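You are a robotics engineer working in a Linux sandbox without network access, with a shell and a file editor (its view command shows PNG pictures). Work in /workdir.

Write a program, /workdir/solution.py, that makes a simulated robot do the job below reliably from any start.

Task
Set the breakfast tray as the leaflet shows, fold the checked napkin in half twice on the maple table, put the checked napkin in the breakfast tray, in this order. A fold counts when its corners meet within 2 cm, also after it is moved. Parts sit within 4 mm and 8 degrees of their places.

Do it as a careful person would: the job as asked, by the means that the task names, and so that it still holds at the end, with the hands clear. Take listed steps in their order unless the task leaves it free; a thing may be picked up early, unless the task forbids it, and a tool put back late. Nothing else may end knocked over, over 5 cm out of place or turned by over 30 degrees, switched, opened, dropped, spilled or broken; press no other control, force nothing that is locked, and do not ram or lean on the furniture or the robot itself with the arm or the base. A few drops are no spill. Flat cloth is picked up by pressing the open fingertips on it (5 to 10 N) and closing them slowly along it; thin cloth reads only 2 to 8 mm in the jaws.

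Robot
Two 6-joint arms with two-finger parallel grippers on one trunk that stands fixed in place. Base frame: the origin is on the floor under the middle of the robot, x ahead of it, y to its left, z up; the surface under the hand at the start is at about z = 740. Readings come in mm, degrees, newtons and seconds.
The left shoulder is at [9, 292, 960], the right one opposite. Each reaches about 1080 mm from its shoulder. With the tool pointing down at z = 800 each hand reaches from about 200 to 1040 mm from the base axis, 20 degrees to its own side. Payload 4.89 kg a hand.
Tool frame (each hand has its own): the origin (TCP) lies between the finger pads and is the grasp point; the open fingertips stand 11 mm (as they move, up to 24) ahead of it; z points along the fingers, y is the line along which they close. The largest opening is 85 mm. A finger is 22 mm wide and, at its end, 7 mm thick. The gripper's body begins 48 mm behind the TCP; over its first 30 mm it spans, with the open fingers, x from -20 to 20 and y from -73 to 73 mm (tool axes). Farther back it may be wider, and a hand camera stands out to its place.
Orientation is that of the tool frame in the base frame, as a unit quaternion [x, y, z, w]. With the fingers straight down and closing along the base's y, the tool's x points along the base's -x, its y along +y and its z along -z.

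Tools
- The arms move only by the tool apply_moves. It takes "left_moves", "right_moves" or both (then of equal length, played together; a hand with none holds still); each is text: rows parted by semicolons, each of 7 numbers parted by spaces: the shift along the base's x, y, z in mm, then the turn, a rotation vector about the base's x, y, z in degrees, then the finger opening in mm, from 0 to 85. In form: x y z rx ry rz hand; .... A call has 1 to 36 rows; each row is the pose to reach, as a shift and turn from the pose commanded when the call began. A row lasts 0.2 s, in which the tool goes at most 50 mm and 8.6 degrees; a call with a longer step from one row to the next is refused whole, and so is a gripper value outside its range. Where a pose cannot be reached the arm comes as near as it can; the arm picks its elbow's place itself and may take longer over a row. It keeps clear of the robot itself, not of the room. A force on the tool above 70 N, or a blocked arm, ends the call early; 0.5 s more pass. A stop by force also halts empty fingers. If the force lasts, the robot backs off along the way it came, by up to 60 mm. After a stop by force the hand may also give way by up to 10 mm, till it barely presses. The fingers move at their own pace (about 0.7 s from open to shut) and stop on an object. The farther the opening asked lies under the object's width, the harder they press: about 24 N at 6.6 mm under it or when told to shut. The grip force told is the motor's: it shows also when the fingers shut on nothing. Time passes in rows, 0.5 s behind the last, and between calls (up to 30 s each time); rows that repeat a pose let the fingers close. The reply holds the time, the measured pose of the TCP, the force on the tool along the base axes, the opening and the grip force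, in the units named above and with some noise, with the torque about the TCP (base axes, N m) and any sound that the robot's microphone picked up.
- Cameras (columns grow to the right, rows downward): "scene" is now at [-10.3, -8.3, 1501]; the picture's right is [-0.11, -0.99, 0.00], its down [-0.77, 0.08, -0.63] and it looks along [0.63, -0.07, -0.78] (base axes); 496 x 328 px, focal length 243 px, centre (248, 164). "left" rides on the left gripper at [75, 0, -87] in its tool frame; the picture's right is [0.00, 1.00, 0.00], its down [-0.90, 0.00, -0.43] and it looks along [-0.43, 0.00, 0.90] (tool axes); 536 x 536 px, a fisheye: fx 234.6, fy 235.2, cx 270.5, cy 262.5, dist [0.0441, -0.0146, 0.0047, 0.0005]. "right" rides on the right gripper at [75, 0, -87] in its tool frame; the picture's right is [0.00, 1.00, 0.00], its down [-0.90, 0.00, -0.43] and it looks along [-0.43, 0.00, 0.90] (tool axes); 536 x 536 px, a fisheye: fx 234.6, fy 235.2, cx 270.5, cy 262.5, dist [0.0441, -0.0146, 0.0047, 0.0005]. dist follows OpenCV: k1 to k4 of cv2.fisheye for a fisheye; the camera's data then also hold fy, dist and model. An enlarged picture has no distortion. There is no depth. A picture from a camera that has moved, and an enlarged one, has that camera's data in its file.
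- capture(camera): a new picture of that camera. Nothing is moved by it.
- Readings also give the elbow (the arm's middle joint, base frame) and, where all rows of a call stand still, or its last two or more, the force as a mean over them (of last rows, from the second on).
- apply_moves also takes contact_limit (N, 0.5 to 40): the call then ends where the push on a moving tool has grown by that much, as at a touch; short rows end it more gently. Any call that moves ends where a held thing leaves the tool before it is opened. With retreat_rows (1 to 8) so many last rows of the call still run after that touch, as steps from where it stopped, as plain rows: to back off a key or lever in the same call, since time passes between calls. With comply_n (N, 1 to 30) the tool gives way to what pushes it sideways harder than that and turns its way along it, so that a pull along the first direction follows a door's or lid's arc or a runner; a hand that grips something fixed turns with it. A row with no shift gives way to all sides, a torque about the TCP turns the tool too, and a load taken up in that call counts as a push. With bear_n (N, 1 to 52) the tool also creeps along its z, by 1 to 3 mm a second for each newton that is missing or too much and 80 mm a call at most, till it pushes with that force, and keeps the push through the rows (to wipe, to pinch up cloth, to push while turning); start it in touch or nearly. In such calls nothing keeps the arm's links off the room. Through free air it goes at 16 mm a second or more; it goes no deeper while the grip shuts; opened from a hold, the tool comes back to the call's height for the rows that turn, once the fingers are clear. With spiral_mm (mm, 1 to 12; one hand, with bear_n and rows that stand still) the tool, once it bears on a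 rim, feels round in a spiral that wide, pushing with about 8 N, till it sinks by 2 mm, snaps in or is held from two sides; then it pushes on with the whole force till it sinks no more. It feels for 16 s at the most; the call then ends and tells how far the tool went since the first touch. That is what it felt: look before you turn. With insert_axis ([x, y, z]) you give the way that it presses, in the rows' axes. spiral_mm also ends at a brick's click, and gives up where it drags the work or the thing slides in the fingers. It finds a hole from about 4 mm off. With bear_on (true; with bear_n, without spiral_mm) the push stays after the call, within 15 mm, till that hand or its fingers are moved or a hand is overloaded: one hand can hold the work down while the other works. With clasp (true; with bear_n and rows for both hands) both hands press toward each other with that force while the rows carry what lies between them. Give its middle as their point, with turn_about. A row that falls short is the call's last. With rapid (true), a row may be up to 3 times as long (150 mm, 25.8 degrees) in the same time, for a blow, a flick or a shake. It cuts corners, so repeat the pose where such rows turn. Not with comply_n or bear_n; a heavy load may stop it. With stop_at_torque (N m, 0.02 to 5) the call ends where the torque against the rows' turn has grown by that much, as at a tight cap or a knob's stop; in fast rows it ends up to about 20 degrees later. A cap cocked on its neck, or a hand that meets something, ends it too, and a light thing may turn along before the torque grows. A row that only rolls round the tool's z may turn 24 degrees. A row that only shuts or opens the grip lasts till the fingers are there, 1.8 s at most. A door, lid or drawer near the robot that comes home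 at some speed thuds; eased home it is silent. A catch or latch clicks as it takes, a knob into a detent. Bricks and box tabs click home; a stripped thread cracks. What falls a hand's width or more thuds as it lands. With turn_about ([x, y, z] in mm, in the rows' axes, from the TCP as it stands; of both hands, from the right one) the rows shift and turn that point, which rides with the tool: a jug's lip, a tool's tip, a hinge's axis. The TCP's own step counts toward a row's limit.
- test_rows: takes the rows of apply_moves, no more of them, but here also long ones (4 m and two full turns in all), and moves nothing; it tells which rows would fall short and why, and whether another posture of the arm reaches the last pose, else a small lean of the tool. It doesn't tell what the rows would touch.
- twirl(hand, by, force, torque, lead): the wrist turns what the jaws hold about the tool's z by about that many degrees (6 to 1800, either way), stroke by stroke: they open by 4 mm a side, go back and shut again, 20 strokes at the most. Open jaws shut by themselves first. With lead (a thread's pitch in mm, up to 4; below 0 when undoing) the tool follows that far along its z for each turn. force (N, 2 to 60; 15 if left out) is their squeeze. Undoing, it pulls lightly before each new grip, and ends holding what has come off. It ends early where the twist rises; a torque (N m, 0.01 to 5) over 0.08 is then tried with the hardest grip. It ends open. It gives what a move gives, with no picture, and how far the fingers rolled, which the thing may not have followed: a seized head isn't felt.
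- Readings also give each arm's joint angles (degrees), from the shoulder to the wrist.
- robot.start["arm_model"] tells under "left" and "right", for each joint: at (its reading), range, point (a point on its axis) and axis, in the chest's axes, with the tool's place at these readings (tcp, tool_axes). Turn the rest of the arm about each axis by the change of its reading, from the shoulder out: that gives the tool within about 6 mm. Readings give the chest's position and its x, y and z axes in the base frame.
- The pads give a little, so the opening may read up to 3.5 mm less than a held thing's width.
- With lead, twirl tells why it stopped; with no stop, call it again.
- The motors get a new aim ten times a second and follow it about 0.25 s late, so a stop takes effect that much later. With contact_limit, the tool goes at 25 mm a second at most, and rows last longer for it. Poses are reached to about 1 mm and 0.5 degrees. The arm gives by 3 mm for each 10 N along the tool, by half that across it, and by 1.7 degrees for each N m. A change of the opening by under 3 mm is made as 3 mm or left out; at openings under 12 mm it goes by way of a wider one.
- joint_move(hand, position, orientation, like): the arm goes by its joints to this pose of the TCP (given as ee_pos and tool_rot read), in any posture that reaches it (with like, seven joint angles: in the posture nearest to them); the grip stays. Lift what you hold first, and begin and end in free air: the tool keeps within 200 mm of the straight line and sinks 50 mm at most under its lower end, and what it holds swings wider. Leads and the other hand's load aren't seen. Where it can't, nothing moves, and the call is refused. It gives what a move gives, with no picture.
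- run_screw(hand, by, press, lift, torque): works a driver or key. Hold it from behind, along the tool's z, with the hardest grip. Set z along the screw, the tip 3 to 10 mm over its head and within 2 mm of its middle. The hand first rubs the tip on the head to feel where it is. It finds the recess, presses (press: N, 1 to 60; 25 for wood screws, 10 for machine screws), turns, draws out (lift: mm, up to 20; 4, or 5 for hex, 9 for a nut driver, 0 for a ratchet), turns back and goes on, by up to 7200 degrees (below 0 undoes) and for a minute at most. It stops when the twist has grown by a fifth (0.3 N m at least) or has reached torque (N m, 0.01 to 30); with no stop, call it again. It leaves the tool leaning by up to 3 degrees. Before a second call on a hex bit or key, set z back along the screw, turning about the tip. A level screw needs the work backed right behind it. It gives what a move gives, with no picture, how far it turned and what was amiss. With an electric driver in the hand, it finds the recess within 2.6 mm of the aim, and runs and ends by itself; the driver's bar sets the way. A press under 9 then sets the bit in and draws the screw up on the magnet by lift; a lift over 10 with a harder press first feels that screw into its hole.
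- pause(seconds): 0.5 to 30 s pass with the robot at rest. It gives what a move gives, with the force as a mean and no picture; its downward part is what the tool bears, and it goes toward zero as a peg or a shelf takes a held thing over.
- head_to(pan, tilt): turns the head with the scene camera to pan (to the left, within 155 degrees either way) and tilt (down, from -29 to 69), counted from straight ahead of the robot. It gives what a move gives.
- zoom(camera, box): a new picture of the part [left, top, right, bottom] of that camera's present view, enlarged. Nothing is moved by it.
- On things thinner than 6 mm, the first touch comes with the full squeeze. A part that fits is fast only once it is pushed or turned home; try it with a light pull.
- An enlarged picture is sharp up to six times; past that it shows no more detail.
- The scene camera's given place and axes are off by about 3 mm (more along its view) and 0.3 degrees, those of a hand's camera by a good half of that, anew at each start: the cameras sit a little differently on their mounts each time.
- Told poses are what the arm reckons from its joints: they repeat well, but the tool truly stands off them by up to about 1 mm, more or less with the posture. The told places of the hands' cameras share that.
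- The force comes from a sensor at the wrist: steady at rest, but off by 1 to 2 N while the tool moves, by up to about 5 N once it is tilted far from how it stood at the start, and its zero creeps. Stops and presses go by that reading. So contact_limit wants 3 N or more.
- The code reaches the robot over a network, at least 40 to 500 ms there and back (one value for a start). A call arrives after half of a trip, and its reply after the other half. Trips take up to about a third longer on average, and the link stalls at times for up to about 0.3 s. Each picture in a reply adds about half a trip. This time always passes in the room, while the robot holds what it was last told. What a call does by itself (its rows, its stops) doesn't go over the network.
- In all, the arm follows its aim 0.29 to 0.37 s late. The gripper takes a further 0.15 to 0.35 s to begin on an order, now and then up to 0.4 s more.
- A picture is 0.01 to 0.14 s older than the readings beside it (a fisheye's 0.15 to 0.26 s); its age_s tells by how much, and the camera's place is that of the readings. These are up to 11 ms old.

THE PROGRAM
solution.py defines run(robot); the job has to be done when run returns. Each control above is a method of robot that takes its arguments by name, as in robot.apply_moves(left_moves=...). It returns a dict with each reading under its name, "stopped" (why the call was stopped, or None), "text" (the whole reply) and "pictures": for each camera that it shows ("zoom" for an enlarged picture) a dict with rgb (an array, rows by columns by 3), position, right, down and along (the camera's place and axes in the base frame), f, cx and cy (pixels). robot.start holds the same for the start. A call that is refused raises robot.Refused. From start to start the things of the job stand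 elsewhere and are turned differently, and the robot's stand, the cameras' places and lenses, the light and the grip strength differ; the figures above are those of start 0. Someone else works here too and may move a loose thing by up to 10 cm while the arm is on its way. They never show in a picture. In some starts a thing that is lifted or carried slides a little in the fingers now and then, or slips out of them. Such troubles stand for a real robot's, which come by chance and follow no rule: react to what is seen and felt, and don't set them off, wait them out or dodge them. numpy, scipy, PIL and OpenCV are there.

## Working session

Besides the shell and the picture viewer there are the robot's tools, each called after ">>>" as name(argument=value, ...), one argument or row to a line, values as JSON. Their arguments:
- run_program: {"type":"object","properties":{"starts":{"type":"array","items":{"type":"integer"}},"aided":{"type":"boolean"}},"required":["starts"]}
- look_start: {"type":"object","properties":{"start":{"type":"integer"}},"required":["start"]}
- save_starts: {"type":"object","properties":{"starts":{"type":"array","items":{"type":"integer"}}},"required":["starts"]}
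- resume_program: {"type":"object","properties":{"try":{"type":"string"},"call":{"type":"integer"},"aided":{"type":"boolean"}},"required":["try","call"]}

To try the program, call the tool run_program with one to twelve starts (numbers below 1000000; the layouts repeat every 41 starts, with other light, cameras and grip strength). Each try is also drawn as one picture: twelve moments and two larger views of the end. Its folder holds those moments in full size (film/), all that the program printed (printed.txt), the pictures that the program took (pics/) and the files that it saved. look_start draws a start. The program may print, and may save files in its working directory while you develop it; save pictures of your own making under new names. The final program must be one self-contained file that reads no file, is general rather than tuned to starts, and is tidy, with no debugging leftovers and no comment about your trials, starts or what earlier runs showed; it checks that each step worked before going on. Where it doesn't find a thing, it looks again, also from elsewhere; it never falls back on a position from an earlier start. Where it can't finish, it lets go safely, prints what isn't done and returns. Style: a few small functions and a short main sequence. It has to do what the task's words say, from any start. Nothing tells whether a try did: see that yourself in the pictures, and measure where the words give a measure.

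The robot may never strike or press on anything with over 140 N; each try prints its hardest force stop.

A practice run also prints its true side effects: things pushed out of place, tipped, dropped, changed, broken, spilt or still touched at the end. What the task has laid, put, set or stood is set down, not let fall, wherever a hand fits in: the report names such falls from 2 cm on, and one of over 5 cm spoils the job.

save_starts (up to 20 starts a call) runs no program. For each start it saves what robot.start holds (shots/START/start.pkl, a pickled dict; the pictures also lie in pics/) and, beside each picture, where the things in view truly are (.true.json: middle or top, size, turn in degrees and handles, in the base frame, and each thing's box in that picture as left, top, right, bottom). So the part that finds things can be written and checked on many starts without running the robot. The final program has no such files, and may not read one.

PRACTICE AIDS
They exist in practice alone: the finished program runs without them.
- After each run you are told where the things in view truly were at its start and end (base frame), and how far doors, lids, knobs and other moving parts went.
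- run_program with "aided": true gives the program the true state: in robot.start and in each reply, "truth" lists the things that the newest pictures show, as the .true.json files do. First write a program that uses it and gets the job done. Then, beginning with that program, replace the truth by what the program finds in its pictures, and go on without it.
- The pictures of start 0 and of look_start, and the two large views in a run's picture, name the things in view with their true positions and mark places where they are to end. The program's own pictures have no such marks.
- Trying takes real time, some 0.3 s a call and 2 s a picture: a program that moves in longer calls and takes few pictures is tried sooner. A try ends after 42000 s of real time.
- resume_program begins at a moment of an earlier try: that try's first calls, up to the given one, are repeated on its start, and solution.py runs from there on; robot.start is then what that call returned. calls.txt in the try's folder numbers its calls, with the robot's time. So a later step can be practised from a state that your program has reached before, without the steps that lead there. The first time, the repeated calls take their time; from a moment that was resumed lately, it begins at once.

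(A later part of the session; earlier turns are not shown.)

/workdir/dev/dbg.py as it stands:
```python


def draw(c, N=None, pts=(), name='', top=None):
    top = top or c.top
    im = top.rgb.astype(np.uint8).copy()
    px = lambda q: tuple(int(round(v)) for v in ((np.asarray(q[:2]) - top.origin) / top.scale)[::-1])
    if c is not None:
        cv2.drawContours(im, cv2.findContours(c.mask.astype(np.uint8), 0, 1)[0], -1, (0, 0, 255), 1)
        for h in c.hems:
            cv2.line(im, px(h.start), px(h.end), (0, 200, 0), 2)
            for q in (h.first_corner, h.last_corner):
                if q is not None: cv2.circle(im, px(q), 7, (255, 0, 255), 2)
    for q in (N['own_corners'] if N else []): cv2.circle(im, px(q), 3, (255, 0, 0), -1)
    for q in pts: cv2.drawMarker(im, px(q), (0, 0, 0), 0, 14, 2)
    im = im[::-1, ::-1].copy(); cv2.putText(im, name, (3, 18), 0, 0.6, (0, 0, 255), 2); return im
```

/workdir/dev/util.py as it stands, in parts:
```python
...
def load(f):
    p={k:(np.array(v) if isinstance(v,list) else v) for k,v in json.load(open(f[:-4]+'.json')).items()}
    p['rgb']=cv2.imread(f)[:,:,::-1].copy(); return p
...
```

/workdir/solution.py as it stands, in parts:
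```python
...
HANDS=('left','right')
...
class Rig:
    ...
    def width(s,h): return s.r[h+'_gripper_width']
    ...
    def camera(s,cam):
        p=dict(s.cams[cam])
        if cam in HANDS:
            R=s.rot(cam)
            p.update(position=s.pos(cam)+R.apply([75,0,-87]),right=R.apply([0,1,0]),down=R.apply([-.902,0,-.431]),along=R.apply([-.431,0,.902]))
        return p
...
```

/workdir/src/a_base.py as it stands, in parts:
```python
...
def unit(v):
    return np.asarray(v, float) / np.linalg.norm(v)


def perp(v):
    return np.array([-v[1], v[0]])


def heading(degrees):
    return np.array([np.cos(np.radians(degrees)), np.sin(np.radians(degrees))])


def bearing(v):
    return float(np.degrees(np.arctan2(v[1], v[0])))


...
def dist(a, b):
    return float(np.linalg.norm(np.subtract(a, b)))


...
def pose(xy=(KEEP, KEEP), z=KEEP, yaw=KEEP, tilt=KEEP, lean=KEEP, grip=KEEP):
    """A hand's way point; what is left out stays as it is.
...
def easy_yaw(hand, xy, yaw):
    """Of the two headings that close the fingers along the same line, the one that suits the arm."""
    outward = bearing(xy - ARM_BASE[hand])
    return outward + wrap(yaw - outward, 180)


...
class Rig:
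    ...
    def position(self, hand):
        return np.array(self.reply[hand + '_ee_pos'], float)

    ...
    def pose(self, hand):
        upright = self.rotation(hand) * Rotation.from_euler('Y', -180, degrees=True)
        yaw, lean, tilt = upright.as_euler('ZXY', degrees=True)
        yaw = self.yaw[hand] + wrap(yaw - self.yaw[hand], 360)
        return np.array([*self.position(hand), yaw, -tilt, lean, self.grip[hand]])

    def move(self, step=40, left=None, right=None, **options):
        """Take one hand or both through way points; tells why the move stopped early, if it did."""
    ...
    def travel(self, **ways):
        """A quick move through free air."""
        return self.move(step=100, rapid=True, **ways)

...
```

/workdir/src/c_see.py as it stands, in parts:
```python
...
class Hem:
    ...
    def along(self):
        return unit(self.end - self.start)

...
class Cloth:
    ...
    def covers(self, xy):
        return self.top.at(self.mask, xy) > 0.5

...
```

View /workdir/view/a.png

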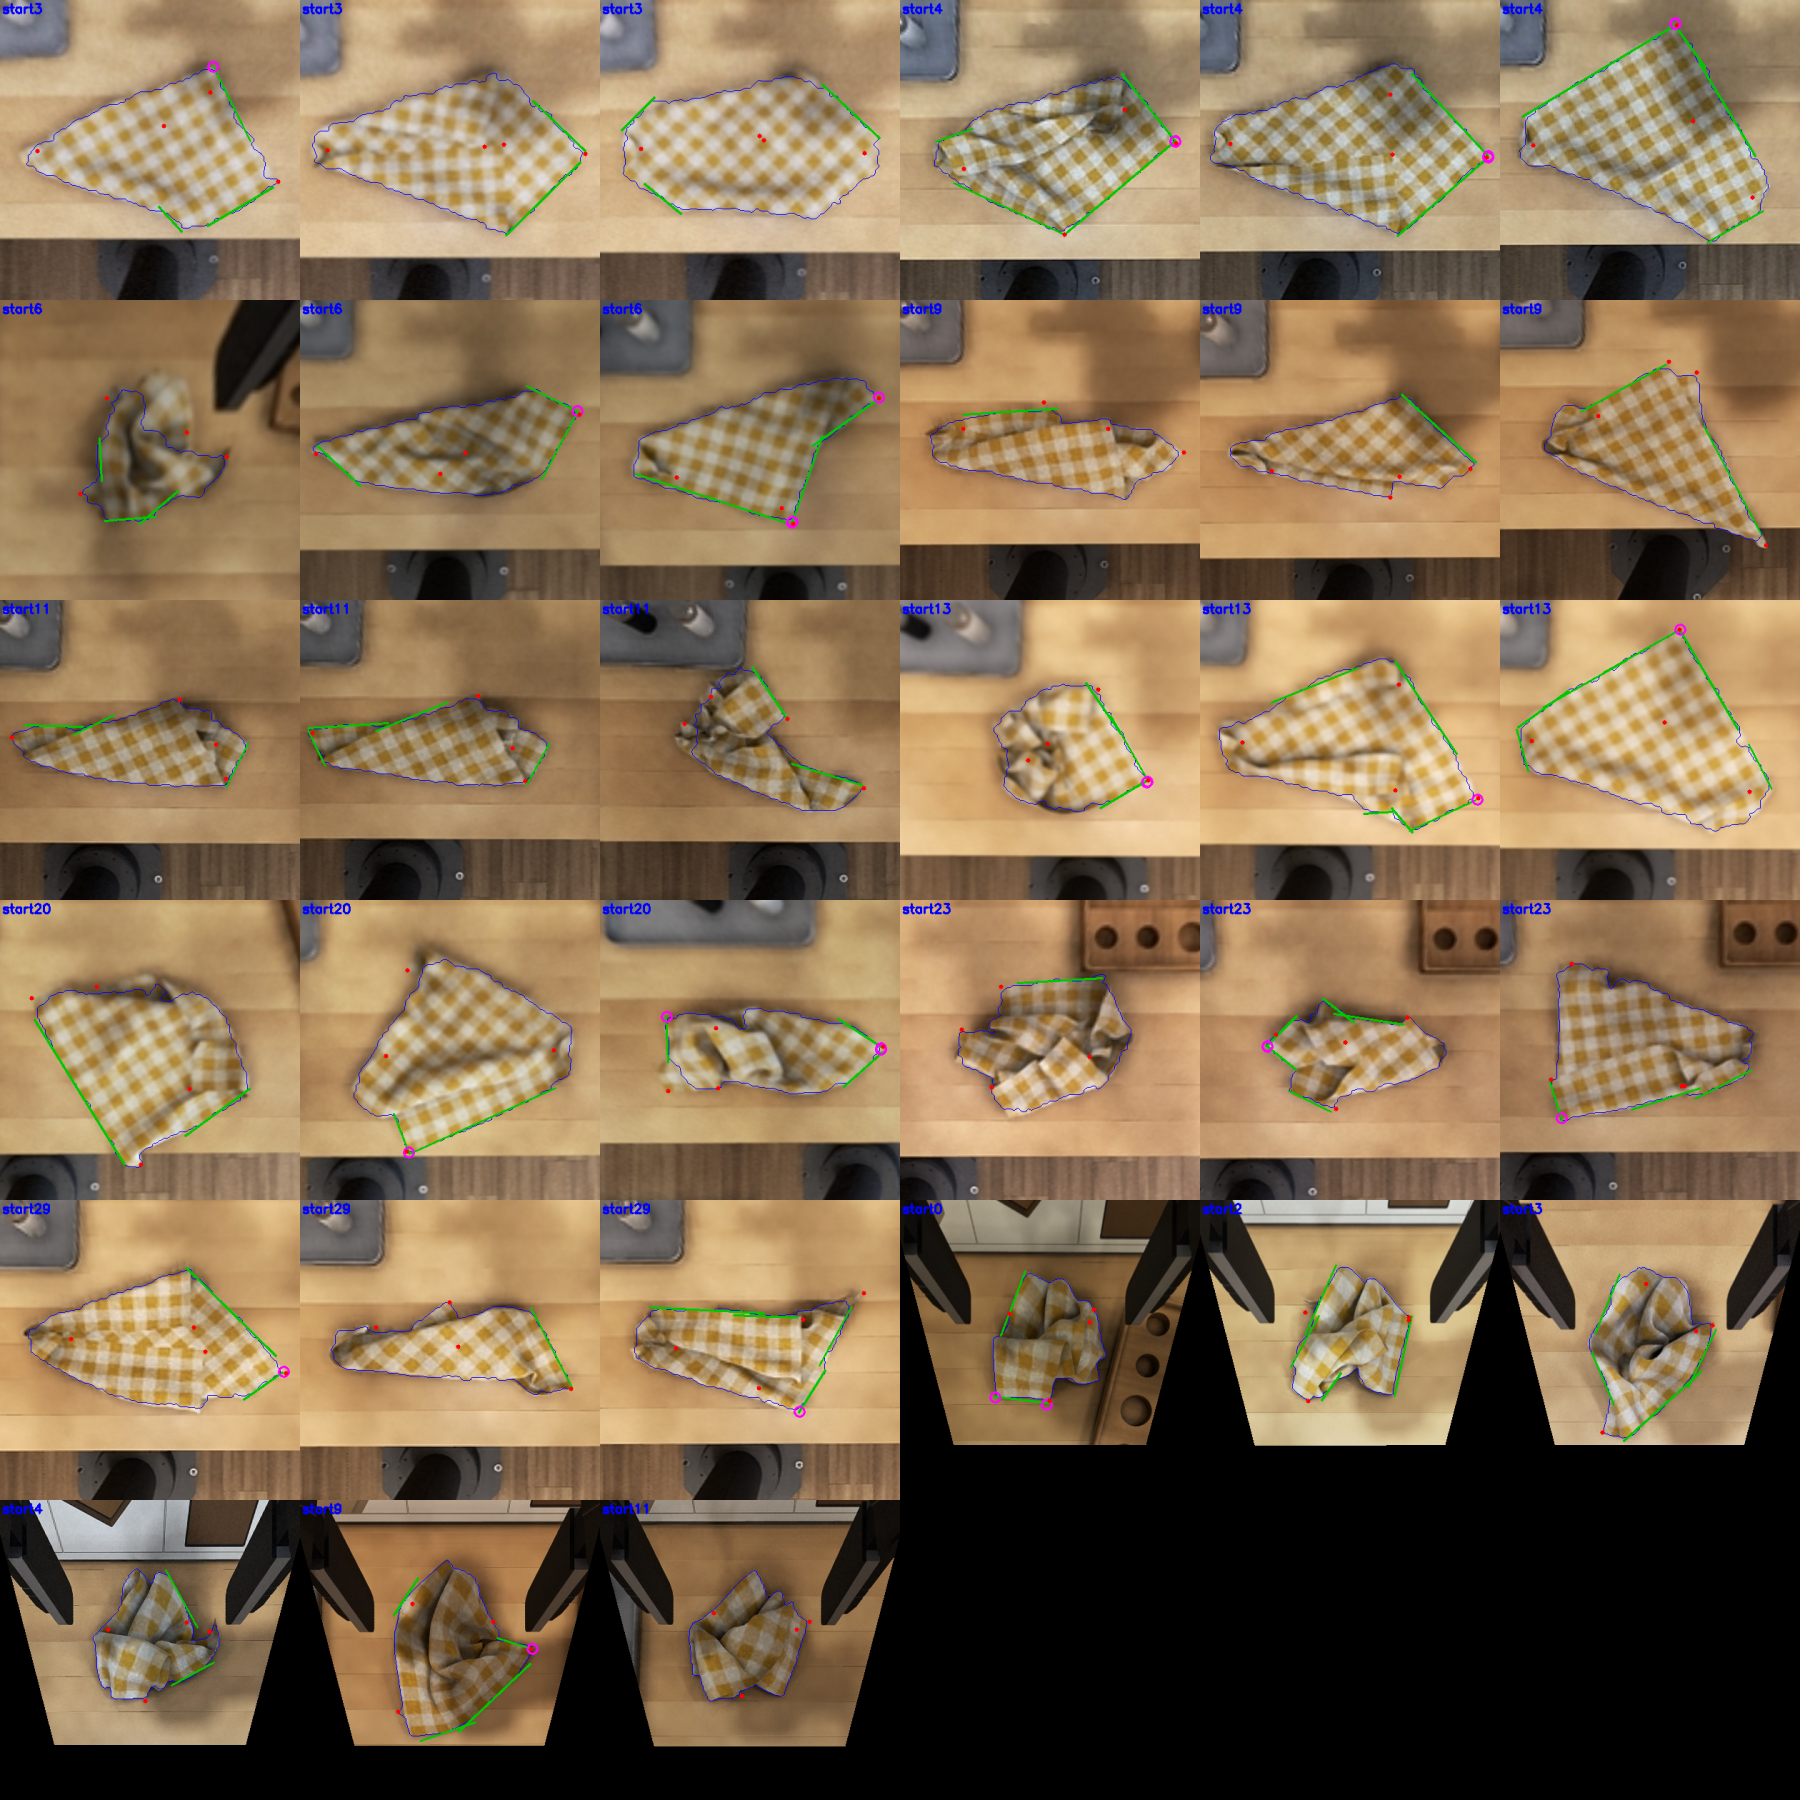

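```bash
cd /workdir; cat > src/d_act.py <<'E'


# ---------------------------------------------------------------- handling the napkin

GAPE = 40.0     # opening at the start of a pinch
INSET = 7.0     # the outer fingertip stands on the cloth, this far from the hem
MARGIN = 15.0   # a pinch keeps this far from the corner beside it
HIGH = 1065.0   # carrying height
PRESS = 4.0


def look_down(rig, xy, half=230):
    """Look at a square of the table with the right hand's camera."""
    rig.travel(left=pose(PARK['left'], HIGH, 0, 0, 0), right=pose(xy + (50, 0), TABLE + 1.9 * half, 0, 0, 0, 85))
    tiles = [rig.zoom('right', xy + (a, b), half / 2 + 12) for a in (-half / 2, half / 2) for b in (-half / 2, half / 2)]
    return see_cloth(tiles, xy, half)


def pinch(rig, spots, gape=None, clearance=8):
    """Press open fingertips on the cloth and close them; `spots` gives each hand's place and yaw."""
    gape = gape or GAPE
    rig.travel(**{hand: [pose(xy, 900, yaw, 0, 0, gape), pose(z=820)] for hand, (xy, yaw) in spots.items()})
    rig.move(**{hand: pose(xy, TOUCH + clearance) for hand, (xy, _) in spots.items()})
    rig.move(contact_limit=4, **{hand: pose(z=TOUCH - 12) for hand in spots})
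    rig.move(bear_n=7, **{hand: stroke(rig, hand, gape, 0) for hand in spots})
    return all(rig.width(hand) > 1.0 for hand in spots)


def stroke(rig, hand, start, end):
    """Way points that let the push build up and then move the fingers at an even pace."""
    z = rig.position(hand)[2]
    openings = np.linspace(start, end, int(abs(end - start) / 5) + 1)[1:]
    return [pose()] * 4 + [pose(z=z + 0.02 * (k % 2 == 0), grip=g) for k, g in enumerate(openings)]


def unpinch(rig, hands, gape=None):
    """Undo a pinch: the fingertips press lightly and draw the ridge flat as they open."""
    rig.move(contact_limit=3, **{hand: pose(z=TOUCH - 8) for hand in hands})
    rig.move(bear_n=PRESS, **{hand: stroke(rig, hand, 5, gape or GAPE) for hand in hands})
    rig.move(step=30, **{hand: pose(z=TOUCH + 60) for hand in hands})


def best_tip(cloth, avoid):
    """A corner to lift the napkin by, and the way into the cloth from it."""
    options = []
    for hem in cloth.hems:
        for corner, turn in ((hem.first_corner, 45), (hem.last_corner, 135)):
            if corner is not None:
                options.append((dist(corner, cloth.centre) + 0.5 * hem.length, corner, heading(bearing(hem.along) + turn)))
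    ring = cloth.outline
    for tip, before, after in zip(ring, np.roll(ring, 12, 0), np.roll(ring, -12, 0)):
        inward = (before + after) / 2 - tip
        if np.linalg.norm(inward) > 8 and cloth.covers(tip + 40 * unit(inward)):
            options.append((dist(tip, cloth.centre) + 2 * np.linalg.norm(inward) - 50, tip, unit(inward)))
    return max(options, key=lambda o: o[0] - 150 * sum(dist(o[1], a) < 50 for a in avoid))[1:]


def trail_out(rig, lane, tip, inward):
    """Lift the napkin by one corner and trail it along the table; tells where the corner was left."""
    spot = tip + 28 * inward
    yaw = easy_yaw('right', spot, bearing(inward) - 90)
    if not pinch(rig, {'right': (spot, yaw)}, 40, clearance=25):
        rig.move(right=pose(z=900, grip=40))
        return None
    side = np.sign(inward @ perp(heading(yaw))) * np.array([0, 225])
    middle = lane + (125, 20)
    rig.move(right=[pose(z=960), pose(middle + side, 1115, 0), pose(), pose(middle - side, TOUCH + 8)])
    unpinch(rig, ['right'], 40)
    return middle - side


def hem_grips(hem):
    """Where two hands take a hem, the left hand's place first."""
    first = hem.start + 30 * hem.along if hem.first_corner is None else hem.first_corner + MARGIN * hem.along
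    last = hem.end - 30 * hem.along if hem.last_corner is None else hem.last_corner - MARGIN * hem.along
    ends = [p + perp(hem.along) * (GAPE / 2 + INSET) for p in (first, last)]
    return ends if hem.along[1] < 0 else ends[::-1]


def is_whole(hem):
    return (hem.first_corner is not None and hem.last_corner is not None
            and abs(dist(hem.first_corner, hem.last_corner) - SIDE) < 12)


def best_hem(cloth):
    usable = [hem for hem in cloth.hems if dist(*hem_grips(hem)) > 110 and abs(hem.along[1]) > 0.4]
    return max(usable, key=lambda hem: dist(*hem_grips(hem)) - 40 * hem.along[1], default=None)


def abreast(middle, span, z, turn=0.0):
    """Way points for two hands that hold a hem between them, cameras outward."""
    side = heading(turn + 90) * span / 2
    return {'left': pose(middle + side, z, turn - 90), 'right': pose(middle - side, z, turn + 90)}


def together(steps):
    return {hand: [step[hand] for step in steps] for hand in HANDS}


def draw_on(rig, lane, hem):
    """Lift the napkin by a hem with both hands and draw half of it over the table's edge."""
    left, right = hem_grips(hem)
    middle, span, turn = (left + right) / 2, dist(left, right), bearing(left - right) - 90
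    if not pinch(rig, {'left': (left, turn - 90), 'right': (right, turn + 90)}):
        rig.move(**{hand: pose(z=TOUCH + 10, grip=GAPE) for hand in HANDS})
        rig.move(**{hand: pose(z=900) for hand in HANDS})
        return None
    steps = [abreast(middle, span, 900, turn)]
    steps += [abreast(middle + k * (lane + (-20, 0) - middle), span, 900 + k * (HIGH - 900), turn * (1 - k))
              for k in (0.25, 0.5, 0.75, 1)]
    rig.move(**together(steps))
    steps = [abreast(lane + (x, 0), span, TOUCH + z) for x, z in ((-20, 190), (115, 190), (175, 105))]
    rig.move(step=25, **together(steps))
    return span


def leave_flat(rig, lane, span):
    rig.move(step=25, **abreast(lane + (225, 0), span, TOUCH + 8))
    unpinch(rig, HANDS)


def trailing_corners(rig, lane):
    """The two corners that lie on the table while the other two are held, the left one first."""
    corners = []
    for hand, side, first_side in (('left', 1, (0, -1)), ('right', -1, (1, 0))):
        guess = lane + (25, side * SIDE / 2)
        cloth = see_cloth([rig.zoom(hand, guess, 95)], guess, 95)
        found = [c for hem in (cloth.hems if cloth else []) for c in (hem.first_corner, hem.last_corner)
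                 if c is not None and dist(c, guess) < 60]
        corners.append(min(found, key=lambda c: dist(c, guess), default=None))
    return corners


def fold_back(rig, corners, span):
    """Bring the held corners back and down onto the lying ones."""
    middle, turn = np.mean(corners, 0), bearing(corners[0] - corners[1]) - 90
    reach = GAPE / 2 + INSET
    rig.move(step=20, **together([abreast(middle + x * heading(turn), span, TOUCH + z, turn)
                                  for x, z in ((105, 85), (55, 50), (reach, 22), (reach, 8))]))
E
cat > dev/hooks.py <<'E'


import pickle, time
LOG = []; T0 = time.time(); TRUTH = {}
class Spy:
    def __init__(s, robot): s._r = robot; s.start = robot.start; s.Refused = robot.Refused; s.calls = 0; s.keep(robot.start)
    def keep(s, r):
        for t in r.get('truth') or []: TRUTH[t['name'] + ('_top' if 'top' in t else '')] = t
    def __getattr__(s, name):
        def call(**kw):
            r = getattr(s._r, name)(**kw); s.calls += 1; s.keep(r); return r
        return call
def note(rig, tag, **kw):
    N = TRUTH.get('checked napkin')
    LOG.append(dict(tag=tag, call=rig.robot.calls, t=rig.reply['time_s'], N=N, pose={h: rig.pose(h) for h in HANDS}, w={h: rig.width(h) for h in HANDS}, **kw))
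    pickle.dump(LOG, open('log.pkl', 'wb')); return N
def tips(rig, hand, tag):
    rig.zoom(hand, rig.position(hand)[:2], 45, rig.position(hand)[2] - 20); note(rig, tag)
_see = see_cloth; VIEWS = []
def see_cloth(pictures, centre, half, **kw):
    c = _see(pictures, centre, half, **kw)
    name = f'v{len(VIEWS):02d}.png'; VIEWS.append(name)
    cv2.imwrite(name, draw(c, TRUTH.get('checked napkin'), name=name[:3], top=c.top if c else Top(pictures, centre, half, **kw))[:, :, ::-1])
    return c
def gaps(N):
    C = np.array(N['own_corners']); return [round(dist(C[i], C[j])) for i, j in ((0, 1), (1, 2), (2, 3), (3, 0), (0, 2), (1, 3))]
E
cat > dev/e4.py <<'E'
_pinch = pinch
def pinch(rig, spots, *a, **k):
    ok = _pinch(rig, spots, *a, **k); tips(rig, 'right', 'pinch')
    print('  pinch', [rig.width(h) for h in spots], [round(dist(rig.position(h)[:2], spots[h][0])) for h in spots], end='')
    return ok
def run(robot):
    global GAPE, INSET, PRESS
    rig = Rig(Spy(robot)); seed = int(abs(rig.position('left')[0] * 10)); v1, v2 = seed % 3, (seed // 3) % 4
    GAPE, INSET, PRESS = [(40, 7, 4), (30, 6, 4), (40, 7, 2)][v1]
    tb = TRUTH['maple table_top']['top']; lane = np.array([tb[0] - 390, tb[1]])
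    xy, half, avoid = np.array(TRUTH['checked napkin']['centre'][:2]), 150, []
    print('variant', v1, v2)
    for it in range(7):
        cloth = look_down(rig, xy, half); N = note(rig, 'look')
        print('\n', it, 'call', rig.robot.calls, 't', rig.reply['time_s'], 'open', N['lies_open'], end='')
        if cloth is None: return
        hem = best_hem(cloth) if half > 200 else None
        if hem is None:
            tip, inward = best_tip(cloth, avoid)
            left_at = trail_out(rig, lane, tip, inward)
            if left_at is None: avoid.append(tip); continue
            avoid = [left_at]; xy, half = np.array([lane[0] + 125, left_at[1] + 150 * np.sign(lane[1] - left_at[1])]), 230
            continue
        span = draw_on(rig, lane, hem); print(' span', span and round(span), end='')
        if span is None: continue
        xy, avoid = lane + (125, 0), []
        if is_whole(hem) and hem.along[1] < 0:
            corners = trailing_corners(rig, lane); N = note(rig, 'half', corners=corners)
            rig.zoom('scene', lane + (100, 0), 220)
            C = np.array(N['own_corners']); low = sorted(C[np.argsort(C[:, 2])[:2], :2], key=lambda c: -c[1])
            print(' trailing', (np.array(low) - lane).round().tolist(), [None if c is None else (c - l).round().tolist() for c, l in zip(corners, low)], end='')
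            if abs(dist(*low) - SIDE) < 12:
                fold_back(rig, [l if c is None else c for c, l in zip(corners, low)], span); tips(rig, 'right', 'down')
                rig.move(contact_limit=3, **{h: pose(z=TOUCH - 8) for h in HANDS})
                rig.move(bear_n=PRESS, **{h: stroke(rig, h, 5, GAPE) for h in HANDS}); tips(rig, 'right', 'opened')
                rig.move(step=30, **{h: pose(z=TOUCH + 60) for h in HANDS})
                break
        leave_flat(rig, lane, span)
    else: return
    look_down(rig, lane + (100, 0), 190); N = note(rig, 'fold1'); print('\nfold1 call', rig.robot.calls, gaps(N), end='')
    C = np.array(sorted(N['own_corners'], key=lambda c: c[1]))[:, :2]; R, L = C[:2].mean(0), C[2:].mean(0)
    y = unit(L - R); x = -perp(y); yaw = bearing(x)
    swing, depth, gape, inset = [(1, 62, 40, 7), (0, 62, 30, -1), (1, 35, 40, 7), (0, 35, 40, 7)][v2]
    spot = R + x * depth + y * (gape / 2 + inset)
    if not pinch(rig, {'right': (spot, yaw)}, gape): return
    at = lambda s, z: pose(R + x * depth + y * s, TOUCH + z)
    if swing:
        rig.move(step=25, right=[at(90, 120), at(200, 215), at(260, 235), at(330, 200), at(400, 100)])
        rig.zoom('scene', L + (60, 30), 220, 800); N = note(rig, 'half2')
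        C = np.array(N['own_corners']); low = C[np.argsort(C[:, 2])[:2], :2]; print(' low', dist(*low).__round__(), end='')
        R = low.mean(0)
        rig.move(step=20, right=[at(105, 85), at(55, 50), at(27, 22), at(27, 10)]); tips(rig, 'right', 'down')
        unpinch(rig, ['right'], gape); xy = R + (60, 60)
    else:
        end = dist(L, R) - gape - inset + 4
        rig.move(step=20, right=[at(55, 45), at(100, 80), at(150, 80), at(end - 10, 45), at(end, 20), at(end, 10)]); tips(rig, 'right', 'down')
        rig.move(right=[pose(grip=30), pose(z=TOUCH + 10.02), pose(z=TOUCH + 10)]); tips(rig, 'right', 'opened')
        rig.move(step=15, right=at(end + 45, 35)); xy = L + (60, -60)
    look_down(rig, xy, 150); N = note(rig, 'fold2'); print('\nfold2 call', rig.robot.calls, gaps(N), 't', rig.reply['time_s'], round(time.time() - T0))
E
cat > dev/mk.sh <<'E'
#!/bin/sh
# usage: mk.sh extra files...
cd /workdir; cat src/[a-e]_*.py dev/dbg.py dev/hooks.py "$@" > solution.py; python -m py_compile solution.py
E
cat > dev/fake.py <<'E'
"""kinematic stand-in to catch typos: python dev/fake.py START"""
import sys,pickle,json,os,numpy as np,importlib.util,tempfile
from scipy.spatial.transform import Rotation as Rot
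sys.path.insert(0,'/workdir/dev'); from kin import Arm
class Fake:
    class Refused(Exception): pass
    def __init__(s,n):
        s.start=pickle.load(open(f'/workdir/shots/{n}/start.pkl','rb')); s.r=dict(s.start); s.r['stopped']=None
        s.start['truth']=json.load(open(f'/workdir/shots/{n}/pics/000_scene.true.json'))['things']
        s.arm={h:Arm(s.start['arm_model'][h],np.array([0,0,960.])) for h in ('left','right')}; s.q={h:s.arm[h].q0.copy() for h in s.arm}
        s.mount={h:(np.array(s.r[h+'_ee_pos']),Rot.from_quat(s.r[h+'_tool_rot'])) for h in s.arm}; s.scene=None
    def apply_moves(s,**k):
        r=dict(s.r)
        for h in s.arm:
            if h+'_moves' not in k: continue
            T=np.array([[float(v) for v in row.split()] for row in k[h+'_moves'].split(';')]); assert len(T)<=36
            p0,R0=np.array(r[h+'_ee_pos']),Rot.from_quat(r[h+'_tool_rot']); p,R=p0,R0; m=3 if k.get('rapid') else 1
            for t in T:
                p1,R1=p0+t[:3],Rot.from_rotvec(t[3:6],degrees=True)*R0
                assert np.linalg.norm(p1-p)<=50*m and np.degrees((R1*R.inv()).magnitude())<=8.6*m and 0<=t[6]<=85,(t,k); p,R=p1,R1
                q,ok=s.arm[h].ik(p,R.as_matrix(),s.q[h])
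                if ok: s.q[h]=q
                if not ok or (q<s.arm[h].lim[:,0]).any() or (q>s.arm[h].lim[:,1]).any(): print('UNREACHABLE',h,p.round(),ok,np.degrees(q).round())
            if 'contact_limit' in k: p[2]=max(p[2],765)
            r[h+'_ee_pos'],r[h+'_tool_rot'],r[h+'_gripper_width']=list(p),list(R.as_quat()),max(t[6],3.8)
        r['time_s']=round(r['time_s']+len(T)*.2+.7,1); s.r=r; return r
    def pause(s,seconds): return s.r
    def head_to(s,**k): return s.r
    def test_rows(s,**k): return dict(text='')
    def pic(s,camera):
        p=dict(s.start['pictures'][camera])
        if s.scene and camera!='scene': p=s.scene(s,camera)
        elif camera!='scene': p=dict(s.start['pictures']['scene'])
        return p
    def capture(s,camera): return dict(s.r,pictures={camera:s.start['pictures'][camera]})
    def zoom(s,camera,box):
        assert box[0]<box[2] and box[1]<box[3],box
        return dict(s.r,pictures={'zoom':s.pic(camera)})
def square(centre,yaw,size=(260,260),edge=332):
    """a drawn top view of a flat napkin"""
    n=1600; a=(np.arange(n)-n/2); X=700-a[:,None]+0*a; Y=-100-a[None,:]+0*a[:,None]; c,s_=np.cos(np.radians(yaw)),np.sin(np.radians(yaw))
    u=(X-centre[0])*c+(Y-centre[1])*s_+size[0]/2; v=-(X-centre[0])*s_+(Y-centre[1])*c+size[1]/2
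    k=((np.cos((u-4.4)*2*np.pi/33.5)>0)*1+(np.cos((v-4.4)*2*np.pi/33.5)>0))/2
    col=np.array([185,170,150.])*(1-k[...,None])+np.array([175,125,45.])*k[...,None]
    im=np.where(((u>0)&(u<size[0])&(v>0)&(v<size[1]))[...,None],col,np.array([180,142,100.]))+np.random.randn(n,n,3)*2
    return dict(rgb=im.clip(0,255).astype(np.uint8),position=np.array([700,-100,100742.]),right=np.array([0,-1.,0]),down=np.array([-1.,0,0]),along=np.array([0,0,-1.]),f=1e5,cx=n/2,cy=n/2)
if __name__=='__main__':
    spec=importlib.util.spec_from_file_location('sol','/workdir/solution.py'); m=importlib.util.module_from_spec(spec); spec.loader.exec_module(m)
    os.chdir(tempfile.mkdtemp()); f=Fake(int(sys.argv[1])); tb=[t for t in f.start['truth'] if t['name']=='maple table'][0]['top']
    N=[t for t in f.start['truth'] if 'napkin' in t['name']][0]; e=tb[0]-390; flat=square((e+155,tb[1]),0); heap=square(N['centre'],30,(120,120))
    f.scene=lambda s,c: heap if s.r['right_ee_pos'][0]>680 else flat
    N['own_corners']=[[e+25,tb[1]+130,741],[e+25,tb[1]-130,741],[e+30,tb[1]-130,745],[e+30,tb[1]+130,745]]
    m.run(f)
E
chmod +x dev/mk.sh; dev/mk.sh dev/e4.py; for s in 0 1 7 13; do python dev/fake.py $s; done
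python - <<'E'
import pickle
for s in range(40):
    seed=int(abs(pickle.load(open(f'/workdir/shots/{s}/start.pkl','rb'))['left_ee_pos'][0]*10)); print(s,(seed%3,seed//3%4),end='; ')
E
```

```text
variant 0 3

 0 call 5 t 1.9 open 0.2  pinch [3.8] [0]
 1 call 19 t 22.8 open 0.2  pinch [3.8, 3.8] [0, 0] span 229 trailing [[25.0, 130.0], [25.0, -130.0]] [[-1.0, -0.0], [-1.0, -0.0]]
fold1 call 40 [260, 6, 260, 6, 260, 260]  pinch [3.8] [0]
fold2 call 55 [260, 6, 260, 6, 260, 260] t 62.1 3
variant 0 2

 0 call 5 t 1.7 open 0.22  pinch [3.8] [0]
 1 call 19 t 22.2 open 0.22  pinch [3.8, 3.8] [0, 0] span 229 trailing [[25.0, 130.0], [25.0, -130.0]] [[-1.0, -0.0], [-1.0, -1.0]]
fold1 call 40 [260, 6, 260, 6, 260, 260]  pinch [3.8] [0] low 260
fold2 call 57 [260, 6, 260, 6, 260, 260] t 68.9 3
variant 2 0

 0 call 5 t 1.9 open 0.25  pinch [3.8] [0]
 1 call 19 t 22.8 open 0.25  pinch [3.8, 3.8] [0, 0] span 229 trailing [[25.0, 130.0], [25.0, -130.0]] [[-1.0, -0.0], [-1.0, -0.0]]
fold1 call 40 [260, 6, 260, 6, 260, 260]  pinch [3.8] [0] low 260
fold2 call 57 [260, 6, 260, 6, 260, 260] t 70.1 2
variant 1 2

 0 call 5 t 1.9 open 0.21  pinch [3.8] [0]
 1 call 19 t 22.8 open 0.21  pinch [3.8, 3.8] [0, 0] span 229 trailing [[25.0, 130.0], [25.0, -130.0]] [[-1.0, -0.0], [-1.0, -0.0]]
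fold1 call 40 [260, 6, 260, 6, 260, 260]  pinch [3.8] [0] low 260
fold2 call 57 [260, 6, 260, 6, 260, 260] t 69.3 3
0 (0, 3); 1 (0, 2); 2 (1, 2); 3 (2, 1); 4 (0, 1); 5 (0, 2); 6 (1, 1); 7 (2, 0); 8 (2, 1); 9 (0, 0); 10 (0, 1); 11 (2, 2); 12 (0, 2); 13 (1, 2); 14 (2, 0); 15 (1, 0); 16 (1, 1); 17 (1, 3); 18 (2, 1); 19 (0, 2); 20 (2, 3); 21 (1, 1); 22 (0, 0); 23 (0, 1); 24 (2, 0); 25 (0, 3); 26 (2, 1); 27 (2, 1); 28 (0, 0); 29 (2, 0); 30 (1, 1); 31 (0, 1); 32 (1, 3); 33 (1, 3); 34 (2, 0); 35 (2, 2); 36 (0, 1); 37 (1, 0); 38 (1, 3); 39 (2, 3); 
```

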